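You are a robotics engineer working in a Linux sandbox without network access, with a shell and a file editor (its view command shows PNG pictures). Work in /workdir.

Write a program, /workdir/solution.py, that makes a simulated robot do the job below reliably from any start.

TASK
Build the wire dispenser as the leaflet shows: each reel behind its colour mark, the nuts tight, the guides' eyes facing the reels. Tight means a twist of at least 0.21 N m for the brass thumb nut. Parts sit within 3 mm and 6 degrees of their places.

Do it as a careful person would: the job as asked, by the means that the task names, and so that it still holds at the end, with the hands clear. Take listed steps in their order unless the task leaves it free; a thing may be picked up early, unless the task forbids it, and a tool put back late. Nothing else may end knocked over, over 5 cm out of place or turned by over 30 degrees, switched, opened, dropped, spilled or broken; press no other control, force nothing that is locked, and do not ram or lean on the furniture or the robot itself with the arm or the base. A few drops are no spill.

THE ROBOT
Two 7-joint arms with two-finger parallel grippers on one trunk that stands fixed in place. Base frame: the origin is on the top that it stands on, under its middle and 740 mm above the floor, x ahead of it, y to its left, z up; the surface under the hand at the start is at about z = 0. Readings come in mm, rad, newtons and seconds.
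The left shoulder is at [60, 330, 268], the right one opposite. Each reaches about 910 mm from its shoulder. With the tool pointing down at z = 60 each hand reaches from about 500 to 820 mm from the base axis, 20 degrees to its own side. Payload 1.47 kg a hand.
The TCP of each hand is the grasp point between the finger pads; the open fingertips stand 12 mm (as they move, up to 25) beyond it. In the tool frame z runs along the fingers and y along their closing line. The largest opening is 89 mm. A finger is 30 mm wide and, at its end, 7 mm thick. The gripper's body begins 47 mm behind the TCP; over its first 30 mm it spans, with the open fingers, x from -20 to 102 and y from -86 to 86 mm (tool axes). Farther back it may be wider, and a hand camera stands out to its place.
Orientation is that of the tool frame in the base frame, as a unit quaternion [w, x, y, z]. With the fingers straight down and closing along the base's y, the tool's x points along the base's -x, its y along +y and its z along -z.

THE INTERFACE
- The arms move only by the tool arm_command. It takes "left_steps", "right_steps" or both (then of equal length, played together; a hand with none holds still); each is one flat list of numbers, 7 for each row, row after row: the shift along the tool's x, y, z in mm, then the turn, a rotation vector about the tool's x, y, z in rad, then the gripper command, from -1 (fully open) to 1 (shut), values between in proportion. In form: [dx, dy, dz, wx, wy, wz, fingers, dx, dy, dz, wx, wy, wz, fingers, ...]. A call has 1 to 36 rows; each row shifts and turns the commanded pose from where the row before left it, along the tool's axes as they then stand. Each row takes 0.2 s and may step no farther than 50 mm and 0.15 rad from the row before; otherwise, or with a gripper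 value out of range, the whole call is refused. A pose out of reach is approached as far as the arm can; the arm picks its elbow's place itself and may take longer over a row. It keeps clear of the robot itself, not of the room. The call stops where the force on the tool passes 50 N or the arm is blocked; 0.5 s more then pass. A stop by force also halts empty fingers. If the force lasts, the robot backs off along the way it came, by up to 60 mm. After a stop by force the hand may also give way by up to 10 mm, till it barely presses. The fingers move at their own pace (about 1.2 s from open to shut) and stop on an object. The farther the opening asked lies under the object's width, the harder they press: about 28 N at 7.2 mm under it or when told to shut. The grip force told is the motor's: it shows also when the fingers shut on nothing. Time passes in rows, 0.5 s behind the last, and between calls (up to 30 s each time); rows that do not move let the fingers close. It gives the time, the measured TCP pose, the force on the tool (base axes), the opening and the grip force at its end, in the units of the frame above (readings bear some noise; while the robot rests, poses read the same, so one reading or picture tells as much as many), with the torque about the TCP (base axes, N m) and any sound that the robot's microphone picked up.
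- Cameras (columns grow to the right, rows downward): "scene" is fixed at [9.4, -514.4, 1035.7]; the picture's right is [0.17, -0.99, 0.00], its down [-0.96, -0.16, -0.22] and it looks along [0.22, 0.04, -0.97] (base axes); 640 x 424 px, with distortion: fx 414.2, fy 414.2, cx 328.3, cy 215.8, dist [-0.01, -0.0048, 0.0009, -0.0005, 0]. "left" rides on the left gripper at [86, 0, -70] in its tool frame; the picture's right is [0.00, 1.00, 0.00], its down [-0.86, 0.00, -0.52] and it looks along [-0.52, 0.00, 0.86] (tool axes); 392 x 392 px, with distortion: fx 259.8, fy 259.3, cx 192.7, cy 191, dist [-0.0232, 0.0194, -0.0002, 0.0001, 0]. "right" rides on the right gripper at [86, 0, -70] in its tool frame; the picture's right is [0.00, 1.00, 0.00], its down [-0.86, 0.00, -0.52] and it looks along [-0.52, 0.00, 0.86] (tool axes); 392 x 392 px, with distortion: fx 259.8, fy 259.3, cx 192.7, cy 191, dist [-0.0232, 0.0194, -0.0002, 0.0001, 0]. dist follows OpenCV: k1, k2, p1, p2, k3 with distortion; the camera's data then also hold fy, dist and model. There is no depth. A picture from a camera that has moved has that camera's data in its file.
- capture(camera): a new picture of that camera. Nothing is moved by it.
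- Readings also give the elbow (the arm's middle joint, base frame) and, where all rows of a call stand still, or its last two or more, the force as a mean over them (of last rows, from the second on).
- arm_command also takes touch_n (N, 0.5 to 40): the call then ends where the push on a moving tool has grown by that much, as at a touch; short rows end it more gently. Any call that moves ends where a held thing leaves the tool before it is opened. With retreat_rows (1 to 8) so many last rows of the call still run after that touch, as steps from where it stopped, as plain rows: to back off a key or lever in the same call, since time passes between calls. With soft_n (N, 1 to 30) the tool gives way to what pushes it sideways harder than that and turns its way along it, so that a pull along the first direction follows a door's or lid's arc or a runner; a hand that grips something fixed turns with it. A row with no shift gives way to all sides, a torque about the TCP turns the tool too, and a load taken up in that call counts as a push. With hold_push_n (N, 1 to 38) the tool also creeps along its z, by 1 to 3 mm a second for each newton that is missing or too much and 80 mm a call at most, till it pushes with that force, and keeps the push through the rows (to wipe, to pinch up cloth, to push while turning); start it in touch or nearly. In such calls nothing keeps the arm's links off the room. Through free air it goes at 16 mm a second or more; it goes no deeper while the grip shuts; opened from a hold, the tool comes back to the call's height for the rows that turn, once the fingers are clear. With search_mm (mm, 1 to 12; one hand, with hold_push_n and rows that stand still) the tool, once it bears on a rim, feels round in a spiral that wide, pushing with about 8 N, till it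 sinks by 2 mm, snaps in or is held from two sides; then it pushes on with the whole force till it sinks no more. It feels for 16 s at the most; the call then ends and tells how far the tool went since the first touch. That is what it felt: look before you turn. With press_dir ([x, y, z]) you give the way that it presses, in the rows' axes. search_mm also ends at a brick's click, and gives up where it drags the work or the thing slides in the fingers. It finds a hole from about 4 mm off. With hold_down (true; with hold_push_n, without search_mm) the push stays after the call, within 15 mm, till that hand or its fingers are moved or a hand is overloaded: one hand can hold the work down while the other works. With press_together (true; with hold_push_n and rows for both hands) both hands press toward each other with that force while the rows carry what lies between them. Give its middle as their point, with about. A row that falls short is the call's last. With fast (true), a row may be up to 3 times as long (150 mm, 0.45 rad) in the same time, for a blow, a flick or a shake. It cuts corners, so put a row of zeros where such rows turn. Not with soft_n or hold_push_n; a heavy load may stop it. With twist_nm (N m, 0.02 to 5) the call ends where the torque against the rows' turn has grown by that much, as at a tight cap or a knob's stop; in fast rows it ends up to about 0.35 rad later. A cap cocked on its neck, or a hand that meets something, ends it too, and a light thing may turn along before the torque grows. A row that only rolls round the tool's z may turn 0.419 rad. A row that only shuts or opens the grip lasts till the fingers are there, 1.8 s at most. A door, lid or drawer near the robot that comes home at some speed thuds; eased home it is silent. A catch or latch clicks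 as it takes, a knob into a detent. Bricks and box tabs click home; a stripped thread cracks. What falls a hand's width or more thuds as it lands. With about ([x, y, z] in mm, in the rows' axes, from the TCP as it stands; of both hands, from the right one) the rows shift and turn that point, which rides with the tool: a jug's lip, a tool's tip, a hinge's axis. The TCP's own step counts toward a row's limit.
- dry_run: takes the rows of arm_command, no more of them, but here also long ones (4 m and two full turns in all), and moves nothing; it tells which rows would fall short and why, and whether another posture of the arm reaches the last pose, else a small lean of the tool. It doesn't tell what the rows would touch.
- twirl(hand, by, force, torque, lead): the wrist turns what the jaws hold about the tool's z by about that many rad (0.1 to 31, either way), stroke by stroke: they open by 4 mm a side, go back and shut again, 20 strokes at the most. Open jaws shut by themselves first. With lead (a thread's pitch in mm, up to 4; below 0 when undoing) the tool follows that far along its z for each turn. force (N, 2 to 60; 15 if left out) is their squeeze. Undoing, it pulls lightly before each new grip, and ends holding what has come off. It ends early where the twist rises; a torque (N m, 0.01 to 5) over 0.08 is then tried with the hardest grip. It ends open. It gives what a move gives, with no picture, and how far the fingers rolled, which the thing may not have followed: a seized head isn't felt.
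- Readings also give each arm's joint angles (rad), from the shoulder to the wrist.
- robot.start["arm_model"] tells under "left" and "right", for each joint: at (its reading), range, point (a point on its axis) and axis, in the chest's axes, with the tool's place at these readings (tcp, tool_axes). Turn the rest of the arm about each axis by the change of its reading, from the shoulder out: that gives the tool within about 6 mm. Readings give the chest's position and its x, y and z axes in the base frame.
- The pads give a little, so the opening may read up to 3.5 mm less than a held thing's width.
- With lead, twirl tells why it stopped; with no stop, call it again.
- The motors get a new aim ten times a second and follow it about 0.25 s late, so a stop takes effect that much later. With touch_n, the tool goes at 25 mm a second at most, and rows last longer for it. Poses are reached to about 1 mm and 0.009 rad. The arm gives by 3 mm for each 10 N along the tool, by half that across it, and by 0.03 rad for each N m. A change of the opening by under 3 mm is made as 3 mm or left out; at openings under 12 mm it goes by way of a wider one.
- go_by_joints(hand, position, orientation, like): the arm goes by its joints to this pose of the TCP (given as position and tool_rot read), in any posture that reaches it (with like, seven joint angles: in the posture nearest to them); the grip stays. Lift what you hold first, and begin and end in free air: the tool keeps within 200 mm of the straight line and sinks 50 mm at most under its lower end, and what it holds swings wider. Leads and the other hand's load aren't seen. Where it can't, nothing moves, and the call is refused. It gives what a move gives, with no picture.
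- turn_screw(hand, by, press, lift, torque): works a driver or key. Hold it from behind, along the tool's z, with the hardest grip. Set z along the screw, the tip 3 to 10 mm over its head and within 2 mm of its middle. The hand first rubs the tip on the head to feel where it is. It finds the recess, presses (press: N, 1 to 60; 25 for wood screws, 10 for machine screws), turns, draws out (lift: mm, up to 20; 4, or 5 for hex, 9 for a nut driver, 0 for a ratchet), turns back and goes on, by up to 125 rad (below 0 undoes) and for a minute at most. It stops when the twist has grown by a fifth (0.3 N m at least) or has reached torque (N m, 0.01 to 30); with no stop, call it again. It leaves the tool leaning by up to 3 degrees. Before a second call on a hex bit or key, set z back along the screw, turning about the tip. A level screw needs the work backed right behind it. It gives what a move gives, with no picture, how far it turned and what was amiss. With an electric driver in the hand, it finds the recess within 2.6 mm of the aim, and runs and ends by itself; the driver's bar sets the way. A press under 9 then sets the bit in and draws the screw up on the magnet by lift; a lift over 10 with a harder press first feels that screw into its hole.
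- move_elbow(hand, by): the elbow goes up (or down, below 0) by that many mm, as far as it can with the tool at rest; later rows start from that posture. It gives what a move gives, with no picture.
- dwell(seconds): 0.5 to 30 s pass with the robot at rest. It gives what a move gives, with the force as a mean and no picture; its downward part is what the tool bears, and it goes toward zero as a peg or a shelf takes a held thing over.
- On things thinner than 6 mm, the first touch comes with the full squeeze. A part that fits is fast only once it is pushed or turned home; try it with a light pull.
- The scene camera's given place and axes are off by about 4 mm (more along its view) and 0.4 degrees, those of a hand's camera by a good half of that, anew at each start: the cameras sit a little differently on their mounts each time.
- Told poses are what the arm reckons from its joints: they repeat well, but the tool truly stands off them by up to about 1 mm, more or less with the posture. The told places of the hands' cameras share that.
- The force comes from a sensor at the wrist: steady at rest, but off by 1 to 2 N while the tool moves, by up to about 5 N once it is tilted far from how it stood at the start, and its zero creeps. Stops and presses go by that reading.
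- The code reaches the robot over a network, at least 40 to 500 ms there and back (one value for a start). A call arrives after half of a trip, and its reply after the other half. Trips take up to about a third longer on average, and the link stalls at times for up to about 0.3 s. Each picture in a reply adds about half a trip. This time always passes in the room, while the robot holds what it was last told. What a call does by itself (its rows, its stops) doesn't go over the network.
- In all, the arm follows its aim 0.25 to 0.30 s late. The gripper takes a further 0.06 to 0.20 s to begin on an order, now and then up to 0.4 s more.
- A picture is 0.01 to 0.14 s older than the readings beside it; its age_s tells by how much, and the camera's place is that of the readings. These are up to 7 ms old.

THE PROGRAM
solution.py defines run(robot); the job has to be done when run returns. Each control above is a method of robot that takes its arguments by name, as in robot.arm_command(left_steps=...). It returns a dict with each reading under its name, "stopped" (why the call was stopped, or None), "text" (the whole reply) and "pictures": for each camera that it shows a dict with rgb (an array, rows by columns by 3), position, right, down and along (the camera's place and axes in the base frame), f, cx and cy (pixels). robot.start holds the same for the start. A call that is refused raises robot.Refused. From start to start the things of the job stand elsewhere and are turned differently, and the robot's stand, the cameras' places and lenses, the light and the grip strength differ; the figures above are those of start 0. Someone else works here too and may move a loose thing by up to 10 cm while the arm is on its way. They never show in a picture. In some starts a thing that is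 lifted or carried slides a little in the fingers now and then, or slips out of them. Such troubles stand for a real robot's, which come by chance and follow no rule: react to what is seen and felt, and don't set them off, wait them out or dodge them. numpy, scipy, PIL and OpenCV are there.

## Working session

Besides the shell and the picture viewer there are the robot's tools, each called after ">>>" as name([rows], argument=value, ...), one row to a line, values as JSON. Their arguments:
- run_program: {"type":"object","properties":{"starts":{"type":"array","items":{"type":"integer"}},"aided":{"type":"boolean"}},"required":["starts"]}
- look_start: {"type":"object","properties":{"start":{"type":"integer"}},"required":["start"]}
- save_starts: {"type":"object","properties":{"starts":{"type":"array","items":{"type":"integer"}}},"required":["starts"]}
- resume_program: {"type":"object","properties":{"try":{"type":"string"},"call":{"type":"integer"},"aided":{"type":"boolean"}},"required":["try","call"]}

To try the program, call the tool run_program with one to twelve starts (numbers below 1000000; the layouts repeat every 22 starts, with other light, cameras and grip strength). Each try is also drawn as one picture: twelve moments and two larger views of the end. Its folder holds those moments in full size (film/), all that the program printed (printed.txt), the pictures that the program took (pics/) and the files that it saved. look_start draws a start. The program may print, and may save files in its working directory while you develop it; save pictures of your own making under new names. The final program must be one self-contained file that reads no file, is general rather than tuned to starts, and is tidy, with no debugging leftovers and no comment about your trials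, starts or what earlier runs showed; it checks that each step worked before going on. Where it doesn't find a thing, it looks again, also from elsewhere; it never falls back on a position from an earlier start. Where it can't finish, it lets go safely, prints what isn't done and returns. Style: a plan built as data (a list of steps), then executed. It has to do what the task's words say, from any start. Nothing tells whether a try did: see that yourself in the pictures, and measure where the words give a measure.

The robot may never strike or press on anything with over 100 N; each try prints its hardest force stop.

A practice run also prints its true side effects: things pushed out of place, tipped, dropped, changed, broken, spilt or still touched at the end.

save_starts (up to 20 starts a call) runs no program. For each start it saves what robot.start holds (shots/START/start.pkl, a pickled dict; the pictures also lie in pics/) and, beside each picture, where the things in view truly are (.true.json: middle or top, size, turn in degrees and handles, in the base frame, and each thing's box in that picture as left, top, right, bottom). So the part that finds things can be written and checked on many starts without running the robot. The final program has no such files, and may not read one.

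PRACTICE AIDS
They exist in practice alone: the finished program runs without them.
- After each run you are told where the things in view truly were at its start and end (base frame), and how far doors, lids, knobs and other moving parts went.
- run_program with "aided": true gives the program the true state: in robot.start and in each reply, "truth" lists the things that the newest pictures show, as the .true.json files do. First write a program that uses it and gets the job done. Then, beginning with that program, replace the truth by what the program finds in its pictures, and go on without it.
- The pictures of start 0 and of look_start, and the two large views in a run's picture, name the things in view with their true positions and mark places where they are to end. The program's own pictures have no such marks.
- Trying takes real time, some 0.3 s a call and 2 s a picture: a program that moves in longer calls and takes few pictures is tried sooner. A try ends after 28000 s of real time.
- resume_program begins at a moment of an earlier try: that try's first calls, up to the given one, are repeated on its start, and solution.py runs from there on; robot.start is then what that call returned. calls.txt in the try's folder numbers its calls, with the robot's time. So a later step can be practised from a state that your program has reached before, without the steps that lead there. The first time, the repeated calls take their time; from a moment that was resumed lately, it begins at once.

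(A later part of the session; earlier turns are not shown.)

View /workdir/tmp/a.png

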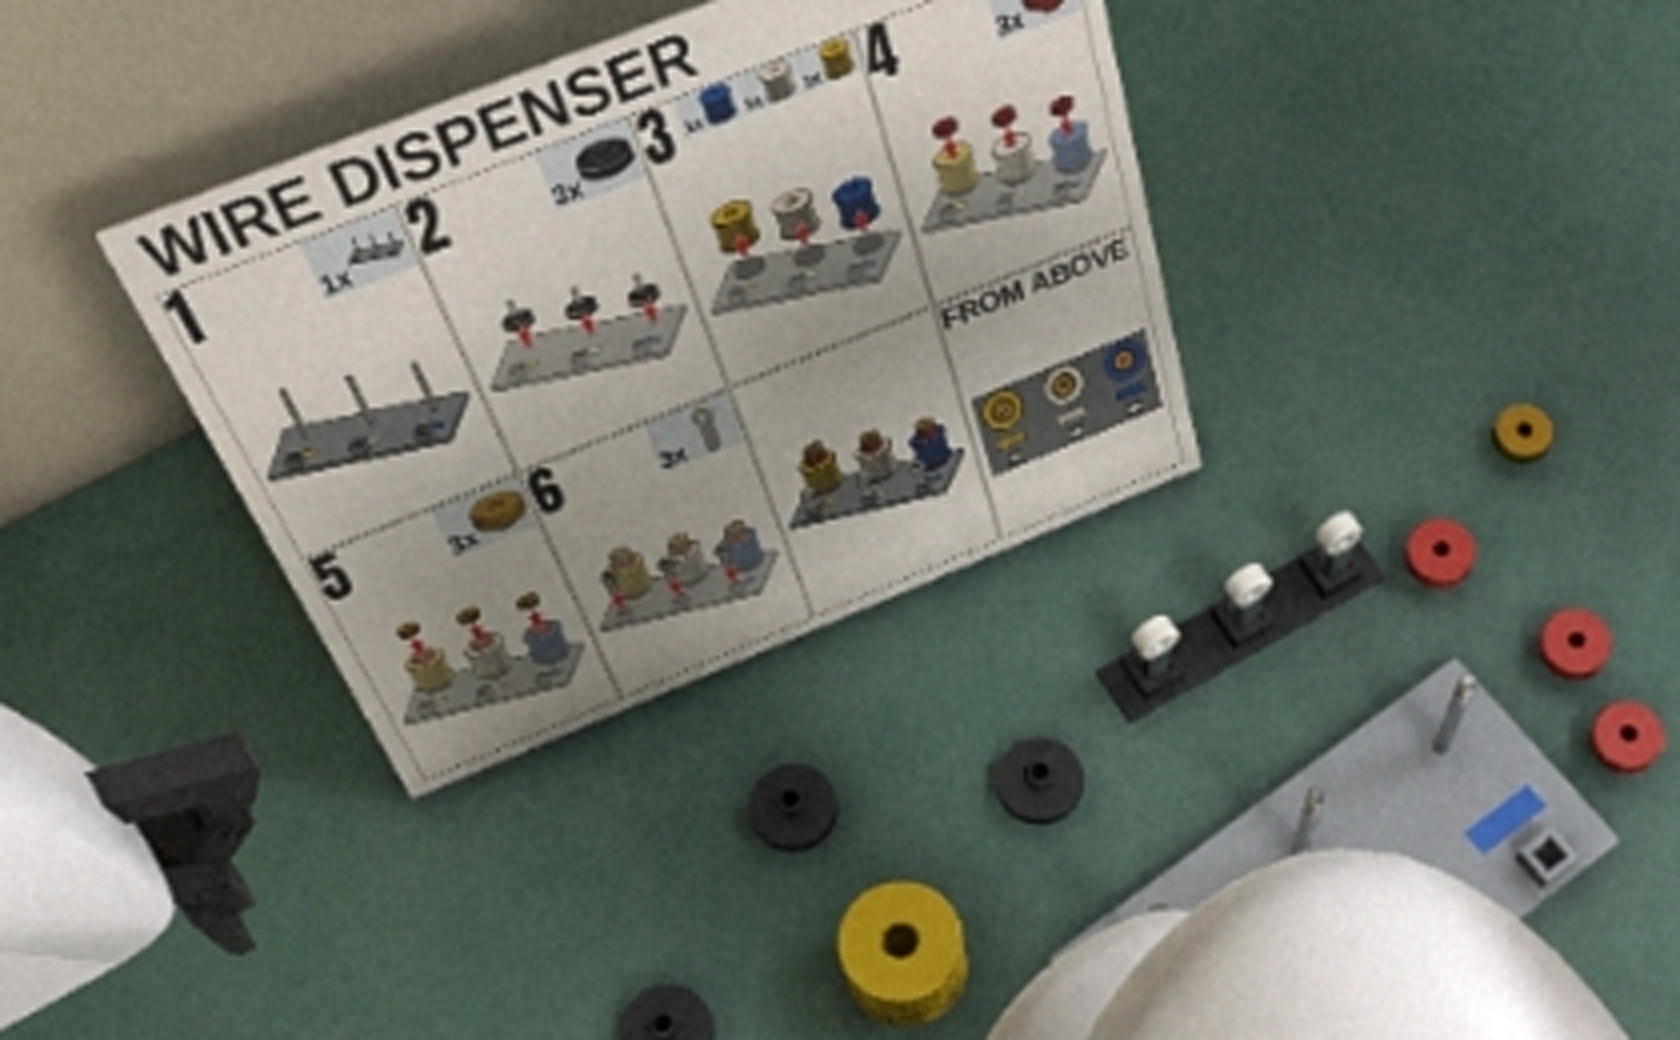

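```bash
cd /workdir; mkdir -p dev; cat > dev/lib0.py <<'E'
import numpy as np, pickle, cv2, time, os
from scipy.spatial.transform import Rotation as Rot

def quat_R(q):
    return Rot.from_quat([q[1], q[2], q[3], q[0]]).as_matrix()
def R_quat(R):
    q = Rot.from_matrix(R).as_quat(); return [float(q[3]), float(q[0]), float(q[1]), float(q[2])]
def down(az, tilt=0.0):
    """tool x (camera side) points to azimuth az (deg); tilt>0 leans the fingers away from the camera side"""
    a = np.radians(az)
    x = np.array([np.cos(a), np.sin(a), 0]); z = np.array([0, 0, -1.0]); y = np.cross(z, x)
    R = np.column_stack([x, y, z])
    return R @ Rot.from_rotvec([0, -np.radians(tilt), 0]).as_matrix()

class Arm:
    def __init__(s, robot, hand):
        s.robot, s.hand = robot, hand
        s.r = robot.start; s.grip = -1.0; s.log = []
    @property
    def p(s): return np.array(s.r[s.hand + '_position'], float)
    @property
    def R(s): return quat_R(s.r[s.hand + '_tool_rot'])
    @property
    def q(s): return np.array(s.r[s.hand + '_joint angles'])
    def rows(s, p, R, step=40, rstep=0.14, p0=None, R0=None, n=None):
        p0 = s.p if p0 is None else p0; R0 = s.R if R0 is None else R0
        w = Rot.from_matrix(R0.T @ R).as_rotvec()
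        d = np.array(p, float) - p0
        n = n or max(1, int(np.ceil(max(np.linalg.norm(d) / step, np.linalg.norm(w) / rstep))))
        out = []; Rc = R0
        for i in range(n):
            out.append(list(Rc.T @ d / n) + list(w / n) + [s.grip])
            Rc = Rc @ Rot.from_rotvec(w / n).as_matrix()
        return out
    def cmd(s, rows, **kw):
        for i in range(0, len(rows), 36):
            s.r = s.robot.arm_command(**{s.hand + '_steps': [float(v) for r in rows[i:i + 36] for v in r]}, **kw)
            if s.r['stopped']: print('STOP', s.r['stopped']); break
        return s.r
    def move(s, p, R=None, step=40, **kw):
        return s.cmd(s.rows(p, s.R if R is None else R, step), **kw)
    def dry(s, rows):
        return s.robot.dry_run(**{s.hand + '_steps': [float(v) for r in rows for v in r]})
    def pic(s, name, cam=None):
        r = s.robot.capture(camera=cam or s.hand)
        pickle.dump(r, open(name + '.pkl', 'wb'))
        return r['pictures'][cam or s.hand]
    def state(s, tag=''):
        h = s.hand
        print(tag, s.r['clock'], s.p, s.r[h + '_tool_rot'], 'F', s.r[h + '_contact_force'], 'T', s.r[h + '_ft_torque'], 'w', s.r[h + '_grip_width'], s.r[h + '_grasp_force'], 'q', s.q)
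E
cat > dev/e1.py <<'E'
def run(robot):
    print(os.getcwd(), os.listdir('.'))
    print([m for m in dir(robot) if not m.startswith('_')])
    print(robot.start.keys())
    A = Arm(robot, 'right')
    r = A.move([300, -560, 250], down(180)); print(r['text']); print(r.keys(), r['pictures'].keys())
    A.pic('a0')
    r = A.move([330, -460, 200], down(180)); A.state()
    A.pic('a1')
    for tgt, az in [((155, -258, 30), 37), ((155, -258, 30), 180), ((91, -189, 30), 80), ((226, -464, 30), 180), ((82, -519, 15), -80)]:
        rows = A.rows((tgt[0], tgt[1], 200), down(az), step=400, rstep=1.0)
        rows += A.rows(tgt, down(az), p0=np.array((tgt[0], tgt[1], 200.)), R0=down(az))
        r = A.dry(rows); print(tgt, az, {k: v for k, v in r.items() if k != 'pictures'})
    r = A.move([270, -460, 130], down(180)); A.state(); A.pic('a2')
    r = A.move([370, -510, 100], down(180)); A.state(); A.pic('a3')
    r = A.move([370, -510, 200], down(180)); A.state()
    r = A.move([300, -660, 200], down(180)); A.state()
    r = A.move([300, -670, 40], down(180)); A.state(); A.pic('a4')
    r = A.move([300, -660, 200], down(180)); A.state()
    r = A.move([400, -420, 250], down(180, 35)); A.state(); A.pic('a5')
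    A.pic('s', 'scene')
E
cat dev/lib0.py dev/e1.py > solution.py
```

```text
(no output)
```

>>> run_program(starts=[0], aided=true)

```text
start 0: the program ran to its end; ended at 21 s after 21 calls; force stops 0; side effects: none; picture: runs/004_start0/film.png
truly, at the start (base frame, mm): dispenser base middle [226.0, -464.0, 46.0], turned -82.0 degrees; brake hub middle [404.0, -386.0, 9.0], turned 173.0 degrees; yellow wire reel middle [393.0, -250.0, 23.0], turned -175.0 degrees; clamp hub middle [156.0, -650.0, 9.0], turned 179.0 degrees; wire guide middle [368.0, -458.0, 30.0], turned -90.0 degrees; brake hub middle [317.0, -288.0, 9.0], turned 172.0 degrees; white wire reel middle [242.0, -278.0, 23.0], turned 163.0 degrees; clamp hub middle [285.0, -675.0, 9.0], turned -176.0 degrees; wire guide middle [368.0, -510.0, 30.0], turned -90.0 degrees; brake hub middle [404.0, -165.0, 9.0], turned -177.0 degrees; blue wire reel middle [228.0, -191.0, 23.0], turned 166.0 degrees; clamp hub middle [347.0, -610.0, 9.0], turned -180.0 degrees; wire guide middle [368.0, -562.0, 30.0], turned -90.0 degrees; brass thumb nut middle [146.0, -704.0, 7.0], turned 157.0 degrees; brass thumb nut middle [229.0, -725.0, 7.0], turned 174.0 degrees; brass thumb nut middle [401.0, -632.0, 7.0], turned -166.0 degrees
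truly, at the end (base frame, mm): dispenser base middle [226.0, -464.0, 46.0], turned -82.0 degrees; brake hub middle [404.0, -386.0, 9.0], turned 173.0 degrees; yellow wire reel middle [393.0, -250.0, 23.0], turned -175.0 degrees; clamp hub middle [156.0, -650.0, 9.0], turned 179.0 degrees; wire guide middle [368.0, -458.0, 30.0], turned -90.0 degrees; brake hub middle [317.0, -288.0, 9.0], turned 172.0 degrees; white wire reel middle [242.0, -278.0, 23.0], turned 163.0 degrees; clamp hub middle [285.0, -675.0, 9.0], turned -176.0 degrees; wire guide middle [368.0, -510.0, 30.0], turned -90.0 degrees; brake hub middle [404.0, -165.0, 9.0], turned -177.0 degrees; blue wire reel middle [228.0, -191.0, 23.0], turned 166.0 degrees; clamp hub middle [347.0, -610.0, 9.0], turned -180.0 degrees; wire guide middle [368.0, -562.0, 30.0], turned -90.0 degrees; brass thumb nut middle [146.0, -704.0, 7.0], turned 157.0 degrees; brass thumb nut middle [229.0, -725.0, 7.0], turned 174.0 degrees; brass thumb nut middle [401.0, -632.0, 7.0], turned -166.0 degrees
]}, {'name': 'white wire reel', 'centre': [242.0, -278.0, 23.0], 'size': [56.0, 56.0, 46.0], 'yaw': 163.0, 'tilt': 0, 'foot_top_z': [0.0, 46.0]}, {'name': 'clamp hub', 'centre': [285.0, -675.0, 9.0], 'size': [34.0, 34.0, 18.0], 'yaw': -176.0, 'tilt': 0, 'foot_top_z': [0.0, 18.0]}, {'name': 'wire guide', 'centre': [368.0, -510.0, 30.0], 'size': [20.0, 11.0, 53.0], 'yaw': -90.0, 'tilt': 0, 'foot_top_z': [4.0, 57.0]}, {'name': 'brake hub', 'centre': [404.0, -165.0, 9.0], 'size': [42.0, 42.0, 18.0], 'yaw': -177.0, 'tilt': 0, 'foot_top_z': [0.0, 18.0]}, {'name': 'blue wire reel', 'centre': [228.0, -191.0, 23.0], 'size': [56.0, 56.0, 46.0], 'yaw': 166.0, 'tilt': 0, 'foot_top_z': [0.0, 46.0]}, {'name': 'clamp hub', 'centre': [347.0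, -610.0, 9.0], 'size': [34.0, 34.0, 18.0], 'yaw': -180.0, 'tilt': 0, 'foot_top_z': [0.0, 18.0]}, {'name': 'wire guide', 'centre': [368.0, -562.0, 30.0], 'size': [20.0, 11.0, 53.0], 'yaw': -90.0, 'tilt': 0, 'foot_top_z': [4.0, 57.0]}, {'name': 'brass thumb nut', 'centre': [146.0, -704.0, 7.0], 'size': [30.0, 30.0, 14.0], 'yaw': 157.0, 'tilt': 0, 'foot_top_z': [0.0, 14.0]}, {'name': 'brass thumb nut', 'centre': [229.0, -725.0, 7.0], 'size': [30.0, 30.0, 14.0], 'yaw': 174.0, 'tilt': 0, 'foot_top_z': [0.0, 14.0]}, {'name': 'brass thumb nut', 'centre': [401.0, -632.0, 7.0], 'size': [30.0, 30.0, 14.0], 'yaw': -166.0, 'tilt': 0, 'foot_top_z': [0.0, 14.0]}]}
 7.4 [ 271.  -460.1  129.8] [0.0, 0.0, 1.0, 0.0] F [-0.2, 0.4, -0.6] T [-0.06, -0.03, -0.01] w 88.8 0.0 q [-1.066 -0.78   0.56   2.904  0.464  0.988  2.225]
 9.7 [ 368.8 -509.4  100.1] [0.0, 0.0, 1.0, 0.0] F [-0.1, -0.1, -1.0] T [0.0, -0.01, 0.0] w 88.8 0.2 q [-1.311 -0.22   0.801  2.616  0.246  0.695  2.429]
 11.9 [ 370.1 -511.   200.4] [0.0, 0.0, 1.0, 0.0] F [-0.3, 0.0, -0.4] T [0.0, -0.04, -0.01] w 88.8 0.1 q [-1.269 -0.445  0.682  2.457  0.318  1.061  2.347]
 14.3 [ 301.3 -658.6  199.3] [0.0, 0.0, 1.0, 0.0] F [-0.3, 0.3, -0.8] T [-0.04, -0.03, -0.02] w 88.8 0.0 q [-1.447 -0.195  0.489  2.313  0.108  1.005  2.117]
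 16.5 [ 299.2 -670.4   39.9] [0.0, 0.0, 1.0, 0.0] F [0.3, 0.2, -0.6] T [-0.02, 0.06, -0.01] w 88.8 0.1 q [-1.471  0.206  0.496  2.443 -0.197  0.524  2.328]
 18.4 [ 299.7 -659.8  200.5] [0.001, 0.0, 1.0, -0.001] F [0.2, 0.1, -0.4] T [-0.01, 0.05, -0.01] w 88.8 0.1 q [-1.45  -0.199  0.485  2.313  0.11   1.007  2.112]
 20.5 [ 400.  -420.4  251. ] [0.301, 0.0, 0.954, 0.002] F [-0.5, 0.1, -1.0] T [-0.02, -0.11, -0.02] w 88.8 0.1 q [-0.929 -0.97   0.529  2.819  1.     0.866  2.105]
```

```bash
cd /workdir; ls -R runs/004_start0; cut -c1-700 runs/004_start0/printed.txt; cat runs/004_start0/calls.txt | cut -c1-200
```

```text
runs/004_start0:
a0.pkl
a1.pkl
a2.pkl
a3.pkl
a4.pkl
a5.pkl
calls.txt
film
film.png
pics
printed.txt
s.pkl
solution.py

runs/004_start0/film:
00_0s.png
01_0s.png
02_5s.png
03_5s.png
04_12s.png
05_12s.png
06_18s.png
07_18s.png
08_21s.png
09_21s.png
10_21s.png
11_21s.png

runs/004_start0/pics:
000_left.json
000_left.png
000_right.json
000_right.png
000_scene.json
000_scene.png
002_right.json
002_right.png
004_right.json
004_right.png
012_right.json
012_right.png
014_right.json
014_right.png
019_right.json
019_right.png
023_right.json
023_right.png
024_scene.json
024_scene.png
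/workdir/runs/004_start0 ['.link', 'solution.py', 'printed.txt', 'pics']
['Refused', 'start']
dict_keys(['stopped', 'text', 'clock', 'left_position', 'left_tool_rot', 'left_contact_force', 'left_ft_torque', 'left_grip_width', 'left_grasp_force', 'left_joint angles', 'left_elbow', 'right_position', 'right_tool_rot', 'right_contact_force', 'right_ft_torque', 'right_grip_width', 'right_grasp_force', 'right_joint angles', 'right_elbow', 'chest position', 'chest axes', 'truth', 'pictures', 'arm_model'])
clock: 3.0
left_position: [384.5, -74.3, 318.6]
left_tool_rot: [0.0, 0.001, 1.0, 0.0]
left_contact_force: [0.0, -0.1, 0.0]
left_ft_torque: [0.02, 0.0, 0.0]
left_grip_width: 88.8
left_grasp_force: 0.1
left_joint angles: [0.691, 0.138, 0.222, 1.618, -0.031, 1.389, -2.225]
left_elbow: [123.0, 263.1, 551.0]
right_position: [299.5, -560.9, 250.6]
right_tool_rot: [0.0, 0.0, 1.0, 0.0]
right_contact_force: [-0.2, 0.2, -0.7]
right_ft_torque: [-0.03, -0.03, -0.01]
right_grip_width: 88.8
right_grasp_force: 0.0
right_joint angles: [-1.281, -0.541, 0.435, 2.428, 0.232, 1.222, 2.159]
right_elbow: [50.0, -218.0, 544.0]
right joints allow a turn about the tool's z of: [1.92, -6.283]
chest position: [0.0, 0.1, 268.0]
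chest axes: [[1.0, 0.0, 0.0], [0.0, 1.0, 0.0], [0.0, 0.0, 1.0]]
dict_keys(['stopped', 'text', 'clock', 'left_position', 'left_tool_rot', 'left_contact_force', 'left_ft_torque', 'left_grip_width', 'left_grasp_force', 'left_joint angles', 'left_elbow', 'right_position', 'right_tool_rot', 'right_contact_force', 'right_ft_torque', 'right_grip_width', 'right_grasp_force', 'right_joint angles', 'right_elbow', "right joints allow a turn about the tool's z of", 'chest position', 'chest axes', 'truth', 'pictures']) dict_keys([])
 4.6 [ 330.5 -459.5  199.2] [-0.001, 0.0, 1.0, -0.001] F [-0.3, 0.1, -0.5] T [-0.03, -0.03, 0.0] w 88.8 0.1 q [-1.107 -0.688  0.592  2.625  0.396  1.147  2.342]
(155, -258, 30) 37 {'stopped': None, 'text': "right hand would fall short: row 2, 3, 4, 5, 6, 7, 8 (row 2: the arm would meet the robot's body; short by 81.0 mm and 0.75 rad; no clear posture reaches the last pose from here; it does with the tool turned by [-0.262, 0.035, 0.0] rad about the base axes)", 'right hand would fall short': "row 2, 3, 4, 5, 6, 7, 8 (row 2: the arm would meet the robot's body; short by 81.0 mm and 0.75 rad; no clear posture reaches the last pose from here; it does with the tool turned by [-0.262, 0.035, 0.0] rad about the base axes)", 'truth': [{'name': 'dispenser base', 'centre': [226.0, -464.0, 46.0], 'size': [250.0, 120.0, 91.0], 'yaw': -82.0, 'tilt': 0, 'foot_to
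(155, -258, 30) 180 {'stopped': None, 'text': "right hand would fall short: row 1, 2, 3, 4, 5, 6 (row 1: the arm would meet the robot's body; short by 134.0 mm and 0.0 rad; no clear posture reaches the last pose from here)", 'right hand would fall short': "row 1, 2, 3, 4, 5, 6 (row 1: the arm would meet the robot's body; short by 134.0 mm and 0.0 rad; no clear posture reaches the last pose from here)", 'truth': [{'name': 'dispenser base', 'centre': [226.0, -464.0, 46.0], 'size': [250.0, 120.0, 91.0], 'yaw': -82.0, 'tilt': 0, 'foot_top_z': [0.0, 91.0]}, {'name': 'brake hub', 'centre': [404.0, -386.0, 9.0], 'size': [42.0, 42.0, 18.0], 'yaw': 173.0, 'tilt': 0, 'foot_top_z': [0.0, 18.0]}, {'name
(91, -189, 30) 80 {'stopped': None, 'text': "right hand would fall short: row 1, 2, 3, 4, 5, 6, 7 (row 1: the arm would meet the robot's body; short by 59.0 mm and 0.279 rad; another posture of the arm reaches the last pose)", 'right hand would fall short': "row 1, 2, 3, 4, 5, 6, 7 (row 1: the arm would meet the robot's body; short by 59.0 mm and 0.279 rad; another posture of the arm reaches the last pose)", 'truth': [{'name': 'dispenser base', 'centre': [226.0, -464.0, 46.0], 'size': [250.0, 120.0, 91.0], 'yaw': -82.0, 'tilt': 0, 'foot_top_z': [0.0, 91.0]}, {'name': 'brake hub', 'centre': [404.0, -386.0, 9.0], 'size': [42.0, 42.0, 18.0], 'yaw': 173.0, 'tilt': 0, 'foot_top_z': [0.0, 18.0]}, 
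(226, -464, 30) 180 {'stopped': None, 'text': 'every row is in reach', 'every row is in reach': '', 'truth': [{'name': 'dispenser base', 'centre': [226.0, -464.0, 46.0], 'size': [250.0, 120.0, 91.0], 'yaw': -82.0, 'tilt': 0, 'foot_top_z': [0.0, 91.0]}, {'name': 'brake hub', 'centre': [404.0, -386.0, 9.0], 'size': [42.0, 42.0, 18.0], 'yaw': 173.0, 'tilt': 0, 'foot_top_z': [0.0, 18.0]}, {'name': 'yellow wire reel', 'centre': [393.0, -250.0, 23.0], 'size': [56.0, 56.0, 46.0], 'yaw': -175.0, 'tilt': 0, 'foot_top_z': [0.0, 46.0]}, {'name': 'clamp hub', 'centre': [156.0, -650.0, 9.0], 'size': [34.0, 34.0, 18.0], 'yaw': 179.0, 'tilt': 0, 'foot_top_z': [0.0, 18.0]}, {'name': 'wire guide', 'centre': 
(82, -519, 15) -80 {'stopped': None, 'text': 'every row is in reach', 'every row is in reach': '', 'truth': [{'name': 'dispenser base', 'centre': [226.0, -464.0, 46.0], 'size': [250.0, 120.0, 91.0], 'yaw': -82.0, 'tilt': 0, 'foot_top_z': [0.0, 91.0]}, {'name': 'brake hub', 'centre': [404.0, -386.0, 9.0], 'size': [42.0, 42.0, 18.0], 'yaw': 173.0, 'tilt': 0, 'foot_top_z': [0.0, 18.0]}, {'name': 'yellow wire reel', 'centre': [393.0, -250.0, 23.0], 'size': [56.0, 56.0, 46.0], 'yaw': -175.0, 'tilt': 0, 'foot_top_z': [0.0, 46.0]}, {'name': 'clamp hub', 'centre': [156.0, -650.0, 9.0], 'size': [34.0, 34.0, 18.0], 'yaw': 179.0, 'tilt': 0, 'foot_top_z': [0.0, 18.0]}, {'name': 'wire guide', 'centre': [
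 7.4 [ 271.  -460.1  129.8] [0.0, 0.0, 1.0, 0.0] F [-0.2, 0.4, -0.6] T [-0.06, -0.03, -0.01] w 88.8 0.0 q [-1.066 -0.78   0.56   2.904  0.464  0.988  2.225]
 9.7 [ 368.8 -509.4  100.1] [0.0, 0.0, 1.0, 0.0] F [-0.1, -0.1, -1.0] T [0.0, -0.01, 0.0] w 88.8 0.2 q [-1.311 -0.22   0.801  2.616  0.246  0.695  2.429]
 11.9 [ 370.1 -511.   200.4] [0.0, 0.0, 1.0, 0.0] F [-0.3, 0.0, -0.4] T [0.0, -0.04, -0.01] w 88.8 0.1 q [-1.269 -0.445  0.682  2.457  0.318  1.061  2.347]
 14.3 [ 301.3 -658.6  199.3] [0.0, 0.0, 1.0, 0.0] F [-0.3, 0.3, -0.8] T [-0.04, -0.03, -0.02] w 88.8 0.0 q [-1.447 -0.195  0.489  2.313  0.108  1.005  2.117]
 16.5 [ 299.2 -670.4   39.9] [0.0, 0.0, 1.0, 0.0] F [0.3, 0.2, -0.6] T [-0.02, 0.06, -0.01] w 88.8 0.1 q [-1.471  0.206  0.496  2.443 -0.197  0.524  2.328]
 18.4 [ 299.7 -659.8  200.5] [0.001, 0.0, 1.0, -0.001] F [0.2, 0.1, -0.4] T [-0.01, 0.05, -0.01] w 88.8 0.1 q [-1.45  -0.199  0.485  2.313  0.11   1.007  2.112]
 20.5 [ 400.  -420.4  251. ] [0.301, 0.0, 0.954, 0.002] F [-0.5, 0.1, -1.0] T [-0.02, -0.11, -0.02] w 88.8 0.1 q [-0.929 -0.97   0.529  2.819  1.     0.866  2.105]
1 3.0 s arm_command
2 3.1 s capture
3 4.6 s arm_command
4 4.7 s capture
5 4.9 s dry_run
6 5.0 s dry_run
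7 5.2 s dry_run
8 5.3 s dry_run
9 5.4 s dry_run
10 7.4 s arm_command
11 7.5 s capture
12 9.7 s arm_command
13 9.8 s capture
14 11.9 s arm_command
15 14.3 s arm_command
16 16.5 s arm_command
17 16.6 s capture
18 18.4 s arm_command
19 20.5 s arm_command
20 20.7 s capture
21 20.8 s capture
```

```bash
cd /workdir; cat > dev/show.py <<'E'
import sys,pickle,cv2,numpy as np
from PIL import Image
# usage: show.py out scale cols files...
out,sc,cols=sys.argv[1],float(sys.argv[2]),int(sys.argv[3])
ims=[]
for f in sys.argv[4:]:
    if f.endswith('.pkl'):
        r=pickle.load(open(f,'rb')); 
        im=(list(r['pictures'].values())[0] if 'pictures' in r else r)['rgb']
    else: im=np.array(Image.open(f).convert('RGB'))
    im=cv2.resize(im,None,fx=sc,fy=sc,interpolation=cv2.INTER_CUBIC if sc>1 else cv2.INTER_AREA)
    cv2.putText(im,f.split('/')[-1][:-4],(3,14),0,0.5,(255,0,255),1)
    ims.append(im)
H=max(i.shape[0] for i in ims);W=max(i.shape[1] for i in ims)
ims=[np.pad(i,((0,H-i.shape[0]),(0,W-i.shape[1]),(0,0))) for i in ims]
while len(ims)%cols: ims.append(np.zeros_like(ims[0]))
Image.fromarray(np.vstack([np.hstack(ims[i:i+cols]) for i in range(0,len(ims),cols)])).save(out)
E
python3 dev/show.py tmp/a.png 1.7 3 runs/004_start0/a?.pkl
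```

```text
(no output)
```

View /workdir/tmp/a.png

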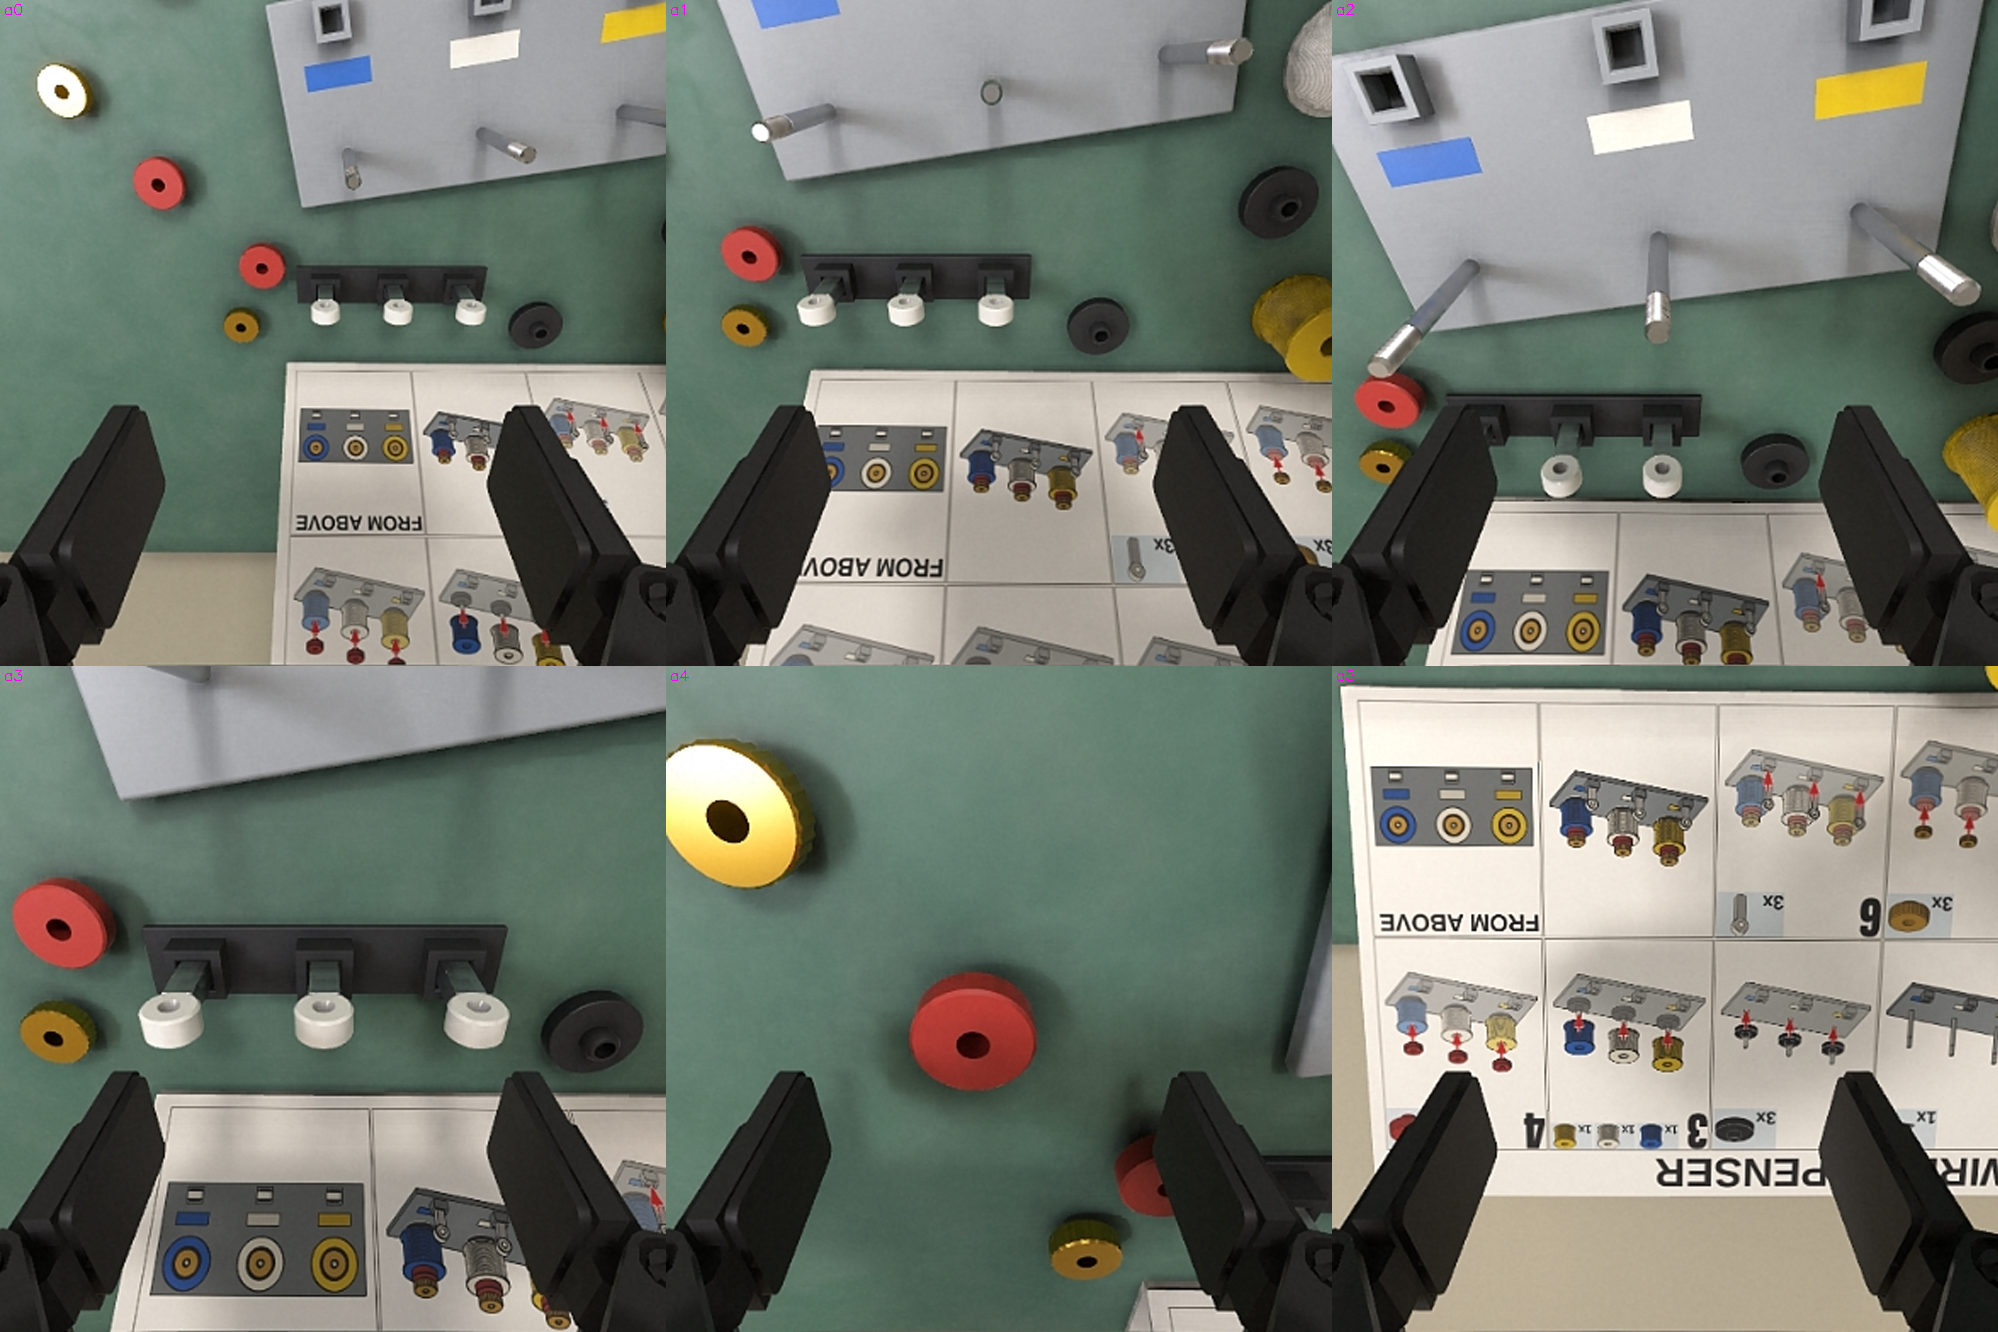

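```bash
cd /workdir; cat > dev/e2.py <<'E'
def run(robot):
    A = Arm(robot, 'right')
    A.move([300, -560, 250], down(180)); A.state()
    z=[0,0,0,0,0,0,-1]
    A.cmd([z]); A.state('zero')
    A.cmd([z]*3); A.state('zero')
    for d in (0.3,0.3,0.3,0.3,-0.3,-0.3,-0.3,-0.3, 10,-10,10,-10):
        A.cmd([[d,0,0,0,0,0,-1]]); A.state('dx %g'%d)
    for d in (10,-10,10,-10):
        A.cmd([[0,d,0,0,0,0,-1],z,z]); A.state('dy %g'%d)
    A.move([250, -700, 200], down(-90)); A.state()
    A.move([250, -720, 120], down(-90, 50)); A.state(); A.pic('b0')
    A.move([250, -720, 75], down(-90, 55)); A.state(); A.pic('b1')
    A.move([280, -620, 90], down(-90, 55)); A.state(); A.pic('b2')
    A.move([380, -640, 80], down(-90, 55)); A.state(); A.pic('b3')
    A.move([380, -640, 200], down(-90, 0)); A.state(); A.pic('b4')
    A.move([420, -420, 120], down(-90, 0)); A.state(); A.pic('b5')
    A.move([420, -400, 120], down(-90, 40)); A.state(); A.pic('b6')
    A.move([430, -320, 75], down(-90, 50)); A.state(); A.pic('b7')
    A.move([430, -320, 200], down(-90, 0)); A.state(); A.pic('b8')
    A.move([260, -480, 200], down(-20, 0)); A.state(); A.pic('b9')
    A.move([250, -460, 130], down(8, 0)); A.state(); A.pic('c0')
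    A.move([190, -470, 130], down(8, 0)); A.state(); A.pic('c1')
E
cat dev/lib0.py dev/e2.py > solution.py
```

```text
(no output)
```

>>> run_program(starts=[0])

```text
start 0: the program ran to its end; ended at 46 s after 44 calls; force stops 0; side effects: none; picture: runs/005_start0/film.png
truly, at the start (base frame, mm): dispenser base middle [226.0, -464.0, 46.0], turned -82.0 degrees; brake hub middle [404.0, -386.0, 9.0], turned 173.0 degrees; yellow wire reel middle [393.0, -250.0, 23.0], turned -175.0 degrees; clamp hub middle [156.0, -650.0, 9.0], turned 179.0 degrees; wire guide middle [368.0, -458.0, 30.0], turned -90.0 degrees; brake hub middle [317.0, -288.0, 9.0], turned 172.0 degrees; white wire reel middle [242.0, -278.0, 23.0], turned 163.0 degrees; clamp hub middle [285.0, -675.0, 9.0], turned -176.0 degrees; wire guide middle [368.0, -510.0, 30.0], turned -90.0 degrees; brake hub middle [404.0, -165.0, 9.0], turned -177.0 degrees; blue wire reel middle [228.0, -191.0, 23.0], turned 166.0 degrees; clamp hub middle [347.0, -610.0, 9.0], turned -180.0 degrees; wire guide middle [368.0, -562.0, 30.0], turned -90.0 degrees; brass thumb nut middle [146.0, -704.0, 7.0], turned 157.0 degrees; brass thumb nut middle [229.0, -725.0, 7.0], turned 174.0 degrees; brass thumb nut middle [401.0, -632.0, 7.0], turned -166.0 degrees
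truly, at the end (base frame, mm): dispenser base middle [226.0, -464.0, 46.0], turned -82.0 degrees; brake hub middle [404.0, -386.0, 9.0], turned 173.0 degrees; yellow wire reel middle [393.0, -250.0, 23.0], turned -175.0 degrees; clamp hub middle [156.0, -650.0, 9.0], turned 179.0 degrees; wire guide middle [368.0, -458.0, 30.0], turned -90.0 degrees; brake hub middle [317.0, -288.0, 9.0], turned 172.0 degrees; white wire reel middle [242.0, -278.0, 23.0], turned 163.0 degrees; clamp hub middle [285.0, -675.0, 9.0], turned -176.0 degrees; wire guide middle [368.0, -510.0, 30.0], turned -90.0 degrees; brake hub middle [404.0, -165.0, 9.0], turned -177.0 degrees; blue wire reel middle [228.0, -191.0, 23.0], turned 166.0 degrees; clamp hub middle [347.0, -610.0, 9.0], turned -180.0 degrees; wire guide middle [368.0, -562.0, 30.0], turned -90.0 degrees; brass thumb nut middle [146.0, -704.0, 7.0], turned 157.0 degrees; brass thumb nut middle [229.0, -725.0, 7.0], turned 174.0 degrees; brass thumb nut middle [401.0, -632.0, 7.0], turned -166.0 degrees
0.429  2.429  0.23   1.22   2.164]
dy 10 19.9 [ 299.6 -549.7  250.2] [0.0, 0.0, 1.0, 0.0] F [-0.2, -0.2, -0.9] T [0.03, -0.03, -0.02] w 88.8 0.1 q [-1.257 -0.571  0.431  2.449  0.243  1.23   2.173]
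dy -10 21.1 [ 299.9 -560.1  250. ] [0.0, 0.0, 1.0, 0.0] F [-0.5, 0.3, -0.8] T [-0.05, -0.07, -0.01] w 88.8 0.1 q [-1.269 -0.539  0.428  2.429  0.229  1.22   2.166]
 24.2 [ 250.2 -700.7  200.1] [0.0, 0.709, -0.705, -0.001] F [-0.1, 0.3, -0.9] T [-0.05, 0.0, -0.01] w 88.8 0.0 q [-1.148 -0.141  0.051  2.279  0.007  1.005  0.464]
 26.3 [ 250.5 -719.7  119.7] [0.298, -0.641, 0.642, 0.296] F [0.2, -0.1, -0.5] T [0.06, 0.02, 0.01] w 88.8 0.0 q [-1.304  0.696  0.058  1.461  0.222  1.815  0.288]
 27.7 [ 249.9 -719.4   74.5] [0.327, -0.626, 0.627, 0.327] F [-0.2, 0.1, -1.0] T [0.12, -0.03, -0.03] w 88.8 0.0 q [-1.309  0.855  0.054  1.365  0.23   1.848  0.274]
 29.1 [ 280.1 -619.8   90.8] [0.327, -0.626, 0.628, 0.326] F [0.3, 0.1, -0.2] T [0.03, 0.02, 0.04] w 88.8 0.0 q [-1.225  0.562  0.08   1.826  0.312  1.656  0.312]
 30.6 [ 380.4 -639.7   79.3] [0.326, -0.626, 0.627, 0.328] F [0.2, 0.4, -0.7] T [0.06, 0.01, 0.02] w 88.8 0.0 q [-1.14   0.782  0.159  1.504  0.37   1.702  0.478]
 32.9 [ 378.9 -640.8  200.8] [-0.002, 0.708, -0.706, 0.004] F [0.0, 0.0, -0.9] T [0.0, 0.01, -0.01] w 88.8 0.1 q [-0.923 -0.056  0.147  2.187  0.016  1.004  0.782]
 35.1 [ 419.6 -419.7  119.6] [-0.001, -0.707, 0.707, 0.002] F [-0.1, 0.0, -0.2] T [-0.01, -0.01, -0.01] w 88.8 0.1 q [-0.656 -0.169  0.414  2.548  0.099  0.756  1.25 ]
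 36.9 [ 420.8 -400.9  121.3] [0.241, -0.663, 0.666, 0.242] F [0.2, -0.3, -0.4] T [0.06, 0.03, 0.0] w 88.8 0.1 q [-0.719  0.094  0.194  2.33   0.623  1.192  0.674]
 38.4 [ 429.5 -319.    74.2] [-0.298, 0.641, -0.64, -0.3] F [0.3, -0.1, -0.4] T [0.06, 0.03, 0.04] w 88.8 0.1 q [-0.726  0.248  0.344  2.389  0.822  1.093  0.579]
 40.6 [ 429.4 -320.5  200.5] [0.002, -0.705, 0.709, -0.001] F [-0.1, 0.0, -0.9] T [0.0, -0.02, -0.01] w 88.8 0.1 q [-0.611 -0.374  0.592  2.433  0.241  1.031  1.401]
 43.3 [ 260.2 -480.9  200. ] [0.0, 0.986, -0.169, 0.0] F [-0.3, -0.1, -0.9] T [0.01, -0.02, 0.0] w 88.8 0.0 q [-0.536 -0.789 -0.099  2.766 -0.075  1.162 -0.236]
 44.9 [ 250.9 -459.4  129.7] [-0.001, 0.998, 0.069, -0.003] F [-0.2, 0.2, -0.6] T [-0.03, -0.01, 0.0] w 88.8 0.0 q [-0.422 -0.785 -0.195  2.967 -0.169  0.962 -0.6  ]
 46.1 [ 189.6 -470.2  130. ] [-0.001, 0.998, 0.067, 0.005] F [-0.3, -0.2, -0.9] T [0.03, -0.03, -0.01] w 88.8 0.0 q [-0.59  -1.075 -0.295  3.074 -0.278  1.134 -0.749]
```

```bash
cd /workdir; d=$(ls -d runs/*|tail -1); cut -c1-220 $d/printed.txt; python3 dev/show.py tmp/a.png 1.3 4 $d/[bc]?.pkl
```

```text
 3.0 [ 299.5 -560.9  250.6] [0.0, 0.0, 1.0, 0.0] F [-0.2, 0.2, -0.7] T [-0.03, -0.03, -0.01] w 88.8 0.0 q [-1.281 -0.541  0.435  2.428  0.232  1.222  2.159]
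zero 4.6 [ 300.5 -559.6  249.6] [0.0, 0.0, 1.0, 0.0] F [-0.4, 0.0, -0.3] T [0.0, -0.04, -0.01] w 88.8 0.1 q [-1.279 -0.541  0.438  2.431  0.234  1.218  2.162]
zero 5.9 [ 300.5 -559.7  249.7] [0.0, 0.0, 1.0, 0.0] F [-0.3, 0.0, -0.3] T [0.0, -0.04, -0.01] w 88.8 0.1 q [-1.279 -0.541  0.436  2.431  0.234  1.218  2.162]
dx 0.3 6.7 [ 300.5 -559.7  249.7] [0.0, 0.0, 1.0, 0.0] F [-0.3, 0.0, -0.3] T [0.0, -0.04, -0.01] w 88.8 0.0 q [-1.279 -0.541  0.436  2.431  0.234  1.218  2.162]
dx 0.3 7.6 [ 299.5 -559.9  249.6] [0.0, 0.0, 1.0, 0.0] F [-0.3, 0.1, -0.5] T [-0.01, -0.04, -0.01] w 88.8 0.1 q [-1.279 -0.543  0.435  2.433  0.234  1.22   2.159]
dx 0.3 8.5 [ 299.5 -559.9  249.6] [0.0, 0.0, 1.0, 0.0] F [-0.3, 0.2, -0.4] T [-0.02, -0.04, -0.01] w 88.8 0.1 q [-1.279 -0.543  0.435  2.433  0.234  1.22   2.161]
dx 0.3 9.3 [ 299.5 -559.9  249.6] [0.0, 0.0, 1.0, 0.0] F [-0.3, 0.1, -0.5] T [-0.02, -0.03, -0.01] w 88.8 0.1 q [-1.279 -0.543  0.435  2.433  0.234  1.22   2.161]
dx -0.3 10.2 [ 299.5 -559.9  249.6] [0.0, 0.0, 1.0, 0.0] F [-0.3, 0.1, -0.4] T [-0.01, -0.03, -0.01] w 88.8 0.1 q [-1.279 -0.543  0.435  2.433  0.234  1.22   2.161]
dx -0.3 11.0 [ 299.5 -559.9  249.6] [0.0, 0.0, 1.0, 0.0] F [-0.3, 0.3, -0.5] T [-0.04, -0.04, -0.01] w 88.8 0.0 q [-1.279 -0.543  0.435  2.433  0.234  1.22   2.161]
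dx -0.3 11.9 [ 299.5 -559.9  249.6] [0.0, 0.0, 1.0, 0.0] F [-0.3, 0.2, -0.5] T [-0.03, -0.03, -0.01] w 88.8 0.2 q [-1.279 -0.543  0.435  2.433  0.234  1.22   2.161]
dx -0.3 12.7 [ 300.5 -560.   250.9] [0.0, 0.0, 1.0, 0.0] F [-0.3, 0.5, -0.1] T [-0.06, -0.04, -0.01] w 88.8 0.0 q [-1.279 -0.543  0.436  2.428  0.234  1.222  2.162]
dx 10 13.6 [ 289.9 -559.8  250. ] [0.0, 0.001, 1.0, 0.0] F [-0.2, 0.3, -1.0] T [-0.04, -0.02, -0.02] w 88.8 0.0 q [-1.278 -0.567  0.414  2.45   0.232  1.227  2.14 ]
dx -10 14.4 [ 300.2 -559.8  250.1] [0.0, 0.0, 1.0, 0.0] F [-0.3, -0.3, -0.5] T [0.05, -0.05, 0.0] w 88.8 0.0 q [-1.276 -0.541  0.435  2.429  0.232  1.22   2.162]
dx 10 15.3 [ 289.9 -560.   249.9] [0.0, 0.0, 1.0, 0.0] F [-0.1, -0.1, -0.6] T [0.02, -0.01, -0.01] w 88.8 0.0 q [-1.276 -0.565  0.412  2.45   0.23   1.227  2.142]
dx -10 16.1 [ 300.4 -560.5  249.3] [-0.001, 0.0, 1.0, 0.0] F [-0.5, 0.3, -0.6] T [-0.04, -0.06, -0.01] w 88.8 0.0 q [-1.274 -0.539  0.433  2.429  0.23   1.218  2.164]
dy 10 17.4 [ 299.7 -550.4  249.5] [0.0, 0.0, 1.0, 0.0] F [-0.2, 0.1, -0.8] T [-0.01, -0.03, 0.0] w 88.8 0.0 q [-1.26  -0.569  0.435  2.449  0.243  1.229  2.171]
dy -10 18.6 [ 300.1 -560.   250.5] [0.0, 0.0, 1.0, 0.0] F [0.0, 0.4, -0.6] T [-0.06, 0.01, -0.01] w 88.8 0.1 q [-1.271 -0.541  0.429  2.429  0.23   1.22   2.164]
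dy 10 19.9 [ 299.6 -549.7  250.2] [0.0, 0.0, 1.0, 0.0] F [-0.2, -0.2, -0.9] T [0.03, -0.03, -0.02] w 88.8 0.1 q [-1.257 -0.571  0.431  2.449  0.243  1.23   2.173]
dy -10 21.1 [ 299.9 -560.1  250. ] [0.0, 0.0, 1.0, 0.0] F [-0.5, 0.3, -0.8] T [-0.05, -0.07, -0.01] w 88.8 0.1 q [-1.269 -0.539  0.428  2.429  0.229  1.22   2.166]
 24.2 [ 250.2 -700.7  200.1] [0.0, 0.709, -0.705, -0.001] F [-0.1, 0.3, -0.9] T [-0.05, 0.0, -0.01] w 88.8 0.0 q [-1.148 -0.141  0.051  2.279  0.007  1.005  0.464]
 26.3 [ 250.5 -719.7  119.7] [0.298, -0.641, 0.642, 0.296] F [0.2, -0.1, -0.5] T [0.06, 0.02, 0.01] w 88.8 0.0 q [-1.304  0.696  0.058  1.461  0.222  1.815  0.288]
 27.7 [ 249.9 -719.4   74.5] [0.327, -0.626, 0.627, 0.327] F [-0.2, 0.1, -1.0] T [0.12, -0.03, -0.03] w 88.8 0.0 q [-1.309  0.855  0.054  1.365  0.23   1.848  0.274]
 29.1 [ 280.1 -619.8   90.8] [0.327, -0.626, 0.628, 0.326] F [0.3, 0.1, -0.2] T [0.03, 0.02, 0.04] w 88.8 0.0 q [-1.225  0.562  0.08   1.826  0.312  1.656  0.312]
 30.6 [ 380.4 -639.7   79.3] [0.326, -0.626, 0.627, 0.328] F [0.2, 0.4, -0.7] T [0.06, 0.01, 0.02] w 88.8 0.0 q [-1.14   0.782  0.159  1.504  0.37   1.702  0.478]
 32.9 [ 378.9 -640.8  200.8] [-0.002, 0.708, -0.706, 0.004] F [0.0, 0.0, -0.9] T [0.0, 0.01, -0.01] w 88.8 0.1 q [-0.923 -0.056  0.147  2.187  0.016  1.004  0.782]
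 35.1 [ 419.6 -419.7  119.6] [-0.001, -0.707, 0.707, 0.002] F [-0.1, 0.0, -0.2] T [-0.01, -0.01, -0.01] w 88.8 0.1 q [-0.656 -0.169  0.414  2.548  0.099  0.756  1.25 ]
 36.9 [ 420.8 -400.9  121.3] [0.241, -0.663, 0.666, 0.242] F [0.2, -0.3, -0.4] T [0.06, 0.03, 0.0] w 88.8 0.1 q [-0.719  0.094  0.194  2.33   0.623  1.192  0.674]
 38.4 [ 429.5 -319.    74.2] [-0.298, 0.641, -0.64, -0.3] F [0.3, -0.1, -0.4] T [0.06, 0.03, 0.04] w 88.8 0.1 q [-0.726  0.248  0.344  2.389  0.822  1.093  0.579]
 40.6 [ 429.4 -320.5  200.5] [0.002, -0.705, 0.709, -0.001] F [-0.1, 0.0, -0.9] T [0.0, -0.02, -0.01] w 88.8 0.1 q [-0.611 -0.374  0.592  2.433  0.241  1.031  1.401]
 43.3 [ 260.2 -480.9  200. ] [0.0, 0.986, -0.169, 0.0] F [-0.3, -0.1, -0.9] T [0.01, -0.02, 0.0] w 88.8 0.0 q [-0.536 -0.789 -0.099  2.766 -0.075  1.162 -0.236]
 44.9 [ 250.9 -459.4  129.7] [-0.001, 0.998, 0.069, -0.003] F [-0.2, 0.2, -0.6] T [-0.03, -0.01, 0.0] w 88.8 0.0 q [-0.422 -0.785 -0.195  2.967 -0.169  0.962 -0.6  ]
 46.1 [ 189.6 -470.2  130. ] [-0.001, 0.998, 0.067, 0.005] F [-0.3, -0.2, -0.9] T [0.03, -0.03, -0.01] w 88.8 0.0 q [-0.59  -1.075 -0.295  3.074 -0.278  1.134 -0.749]
```

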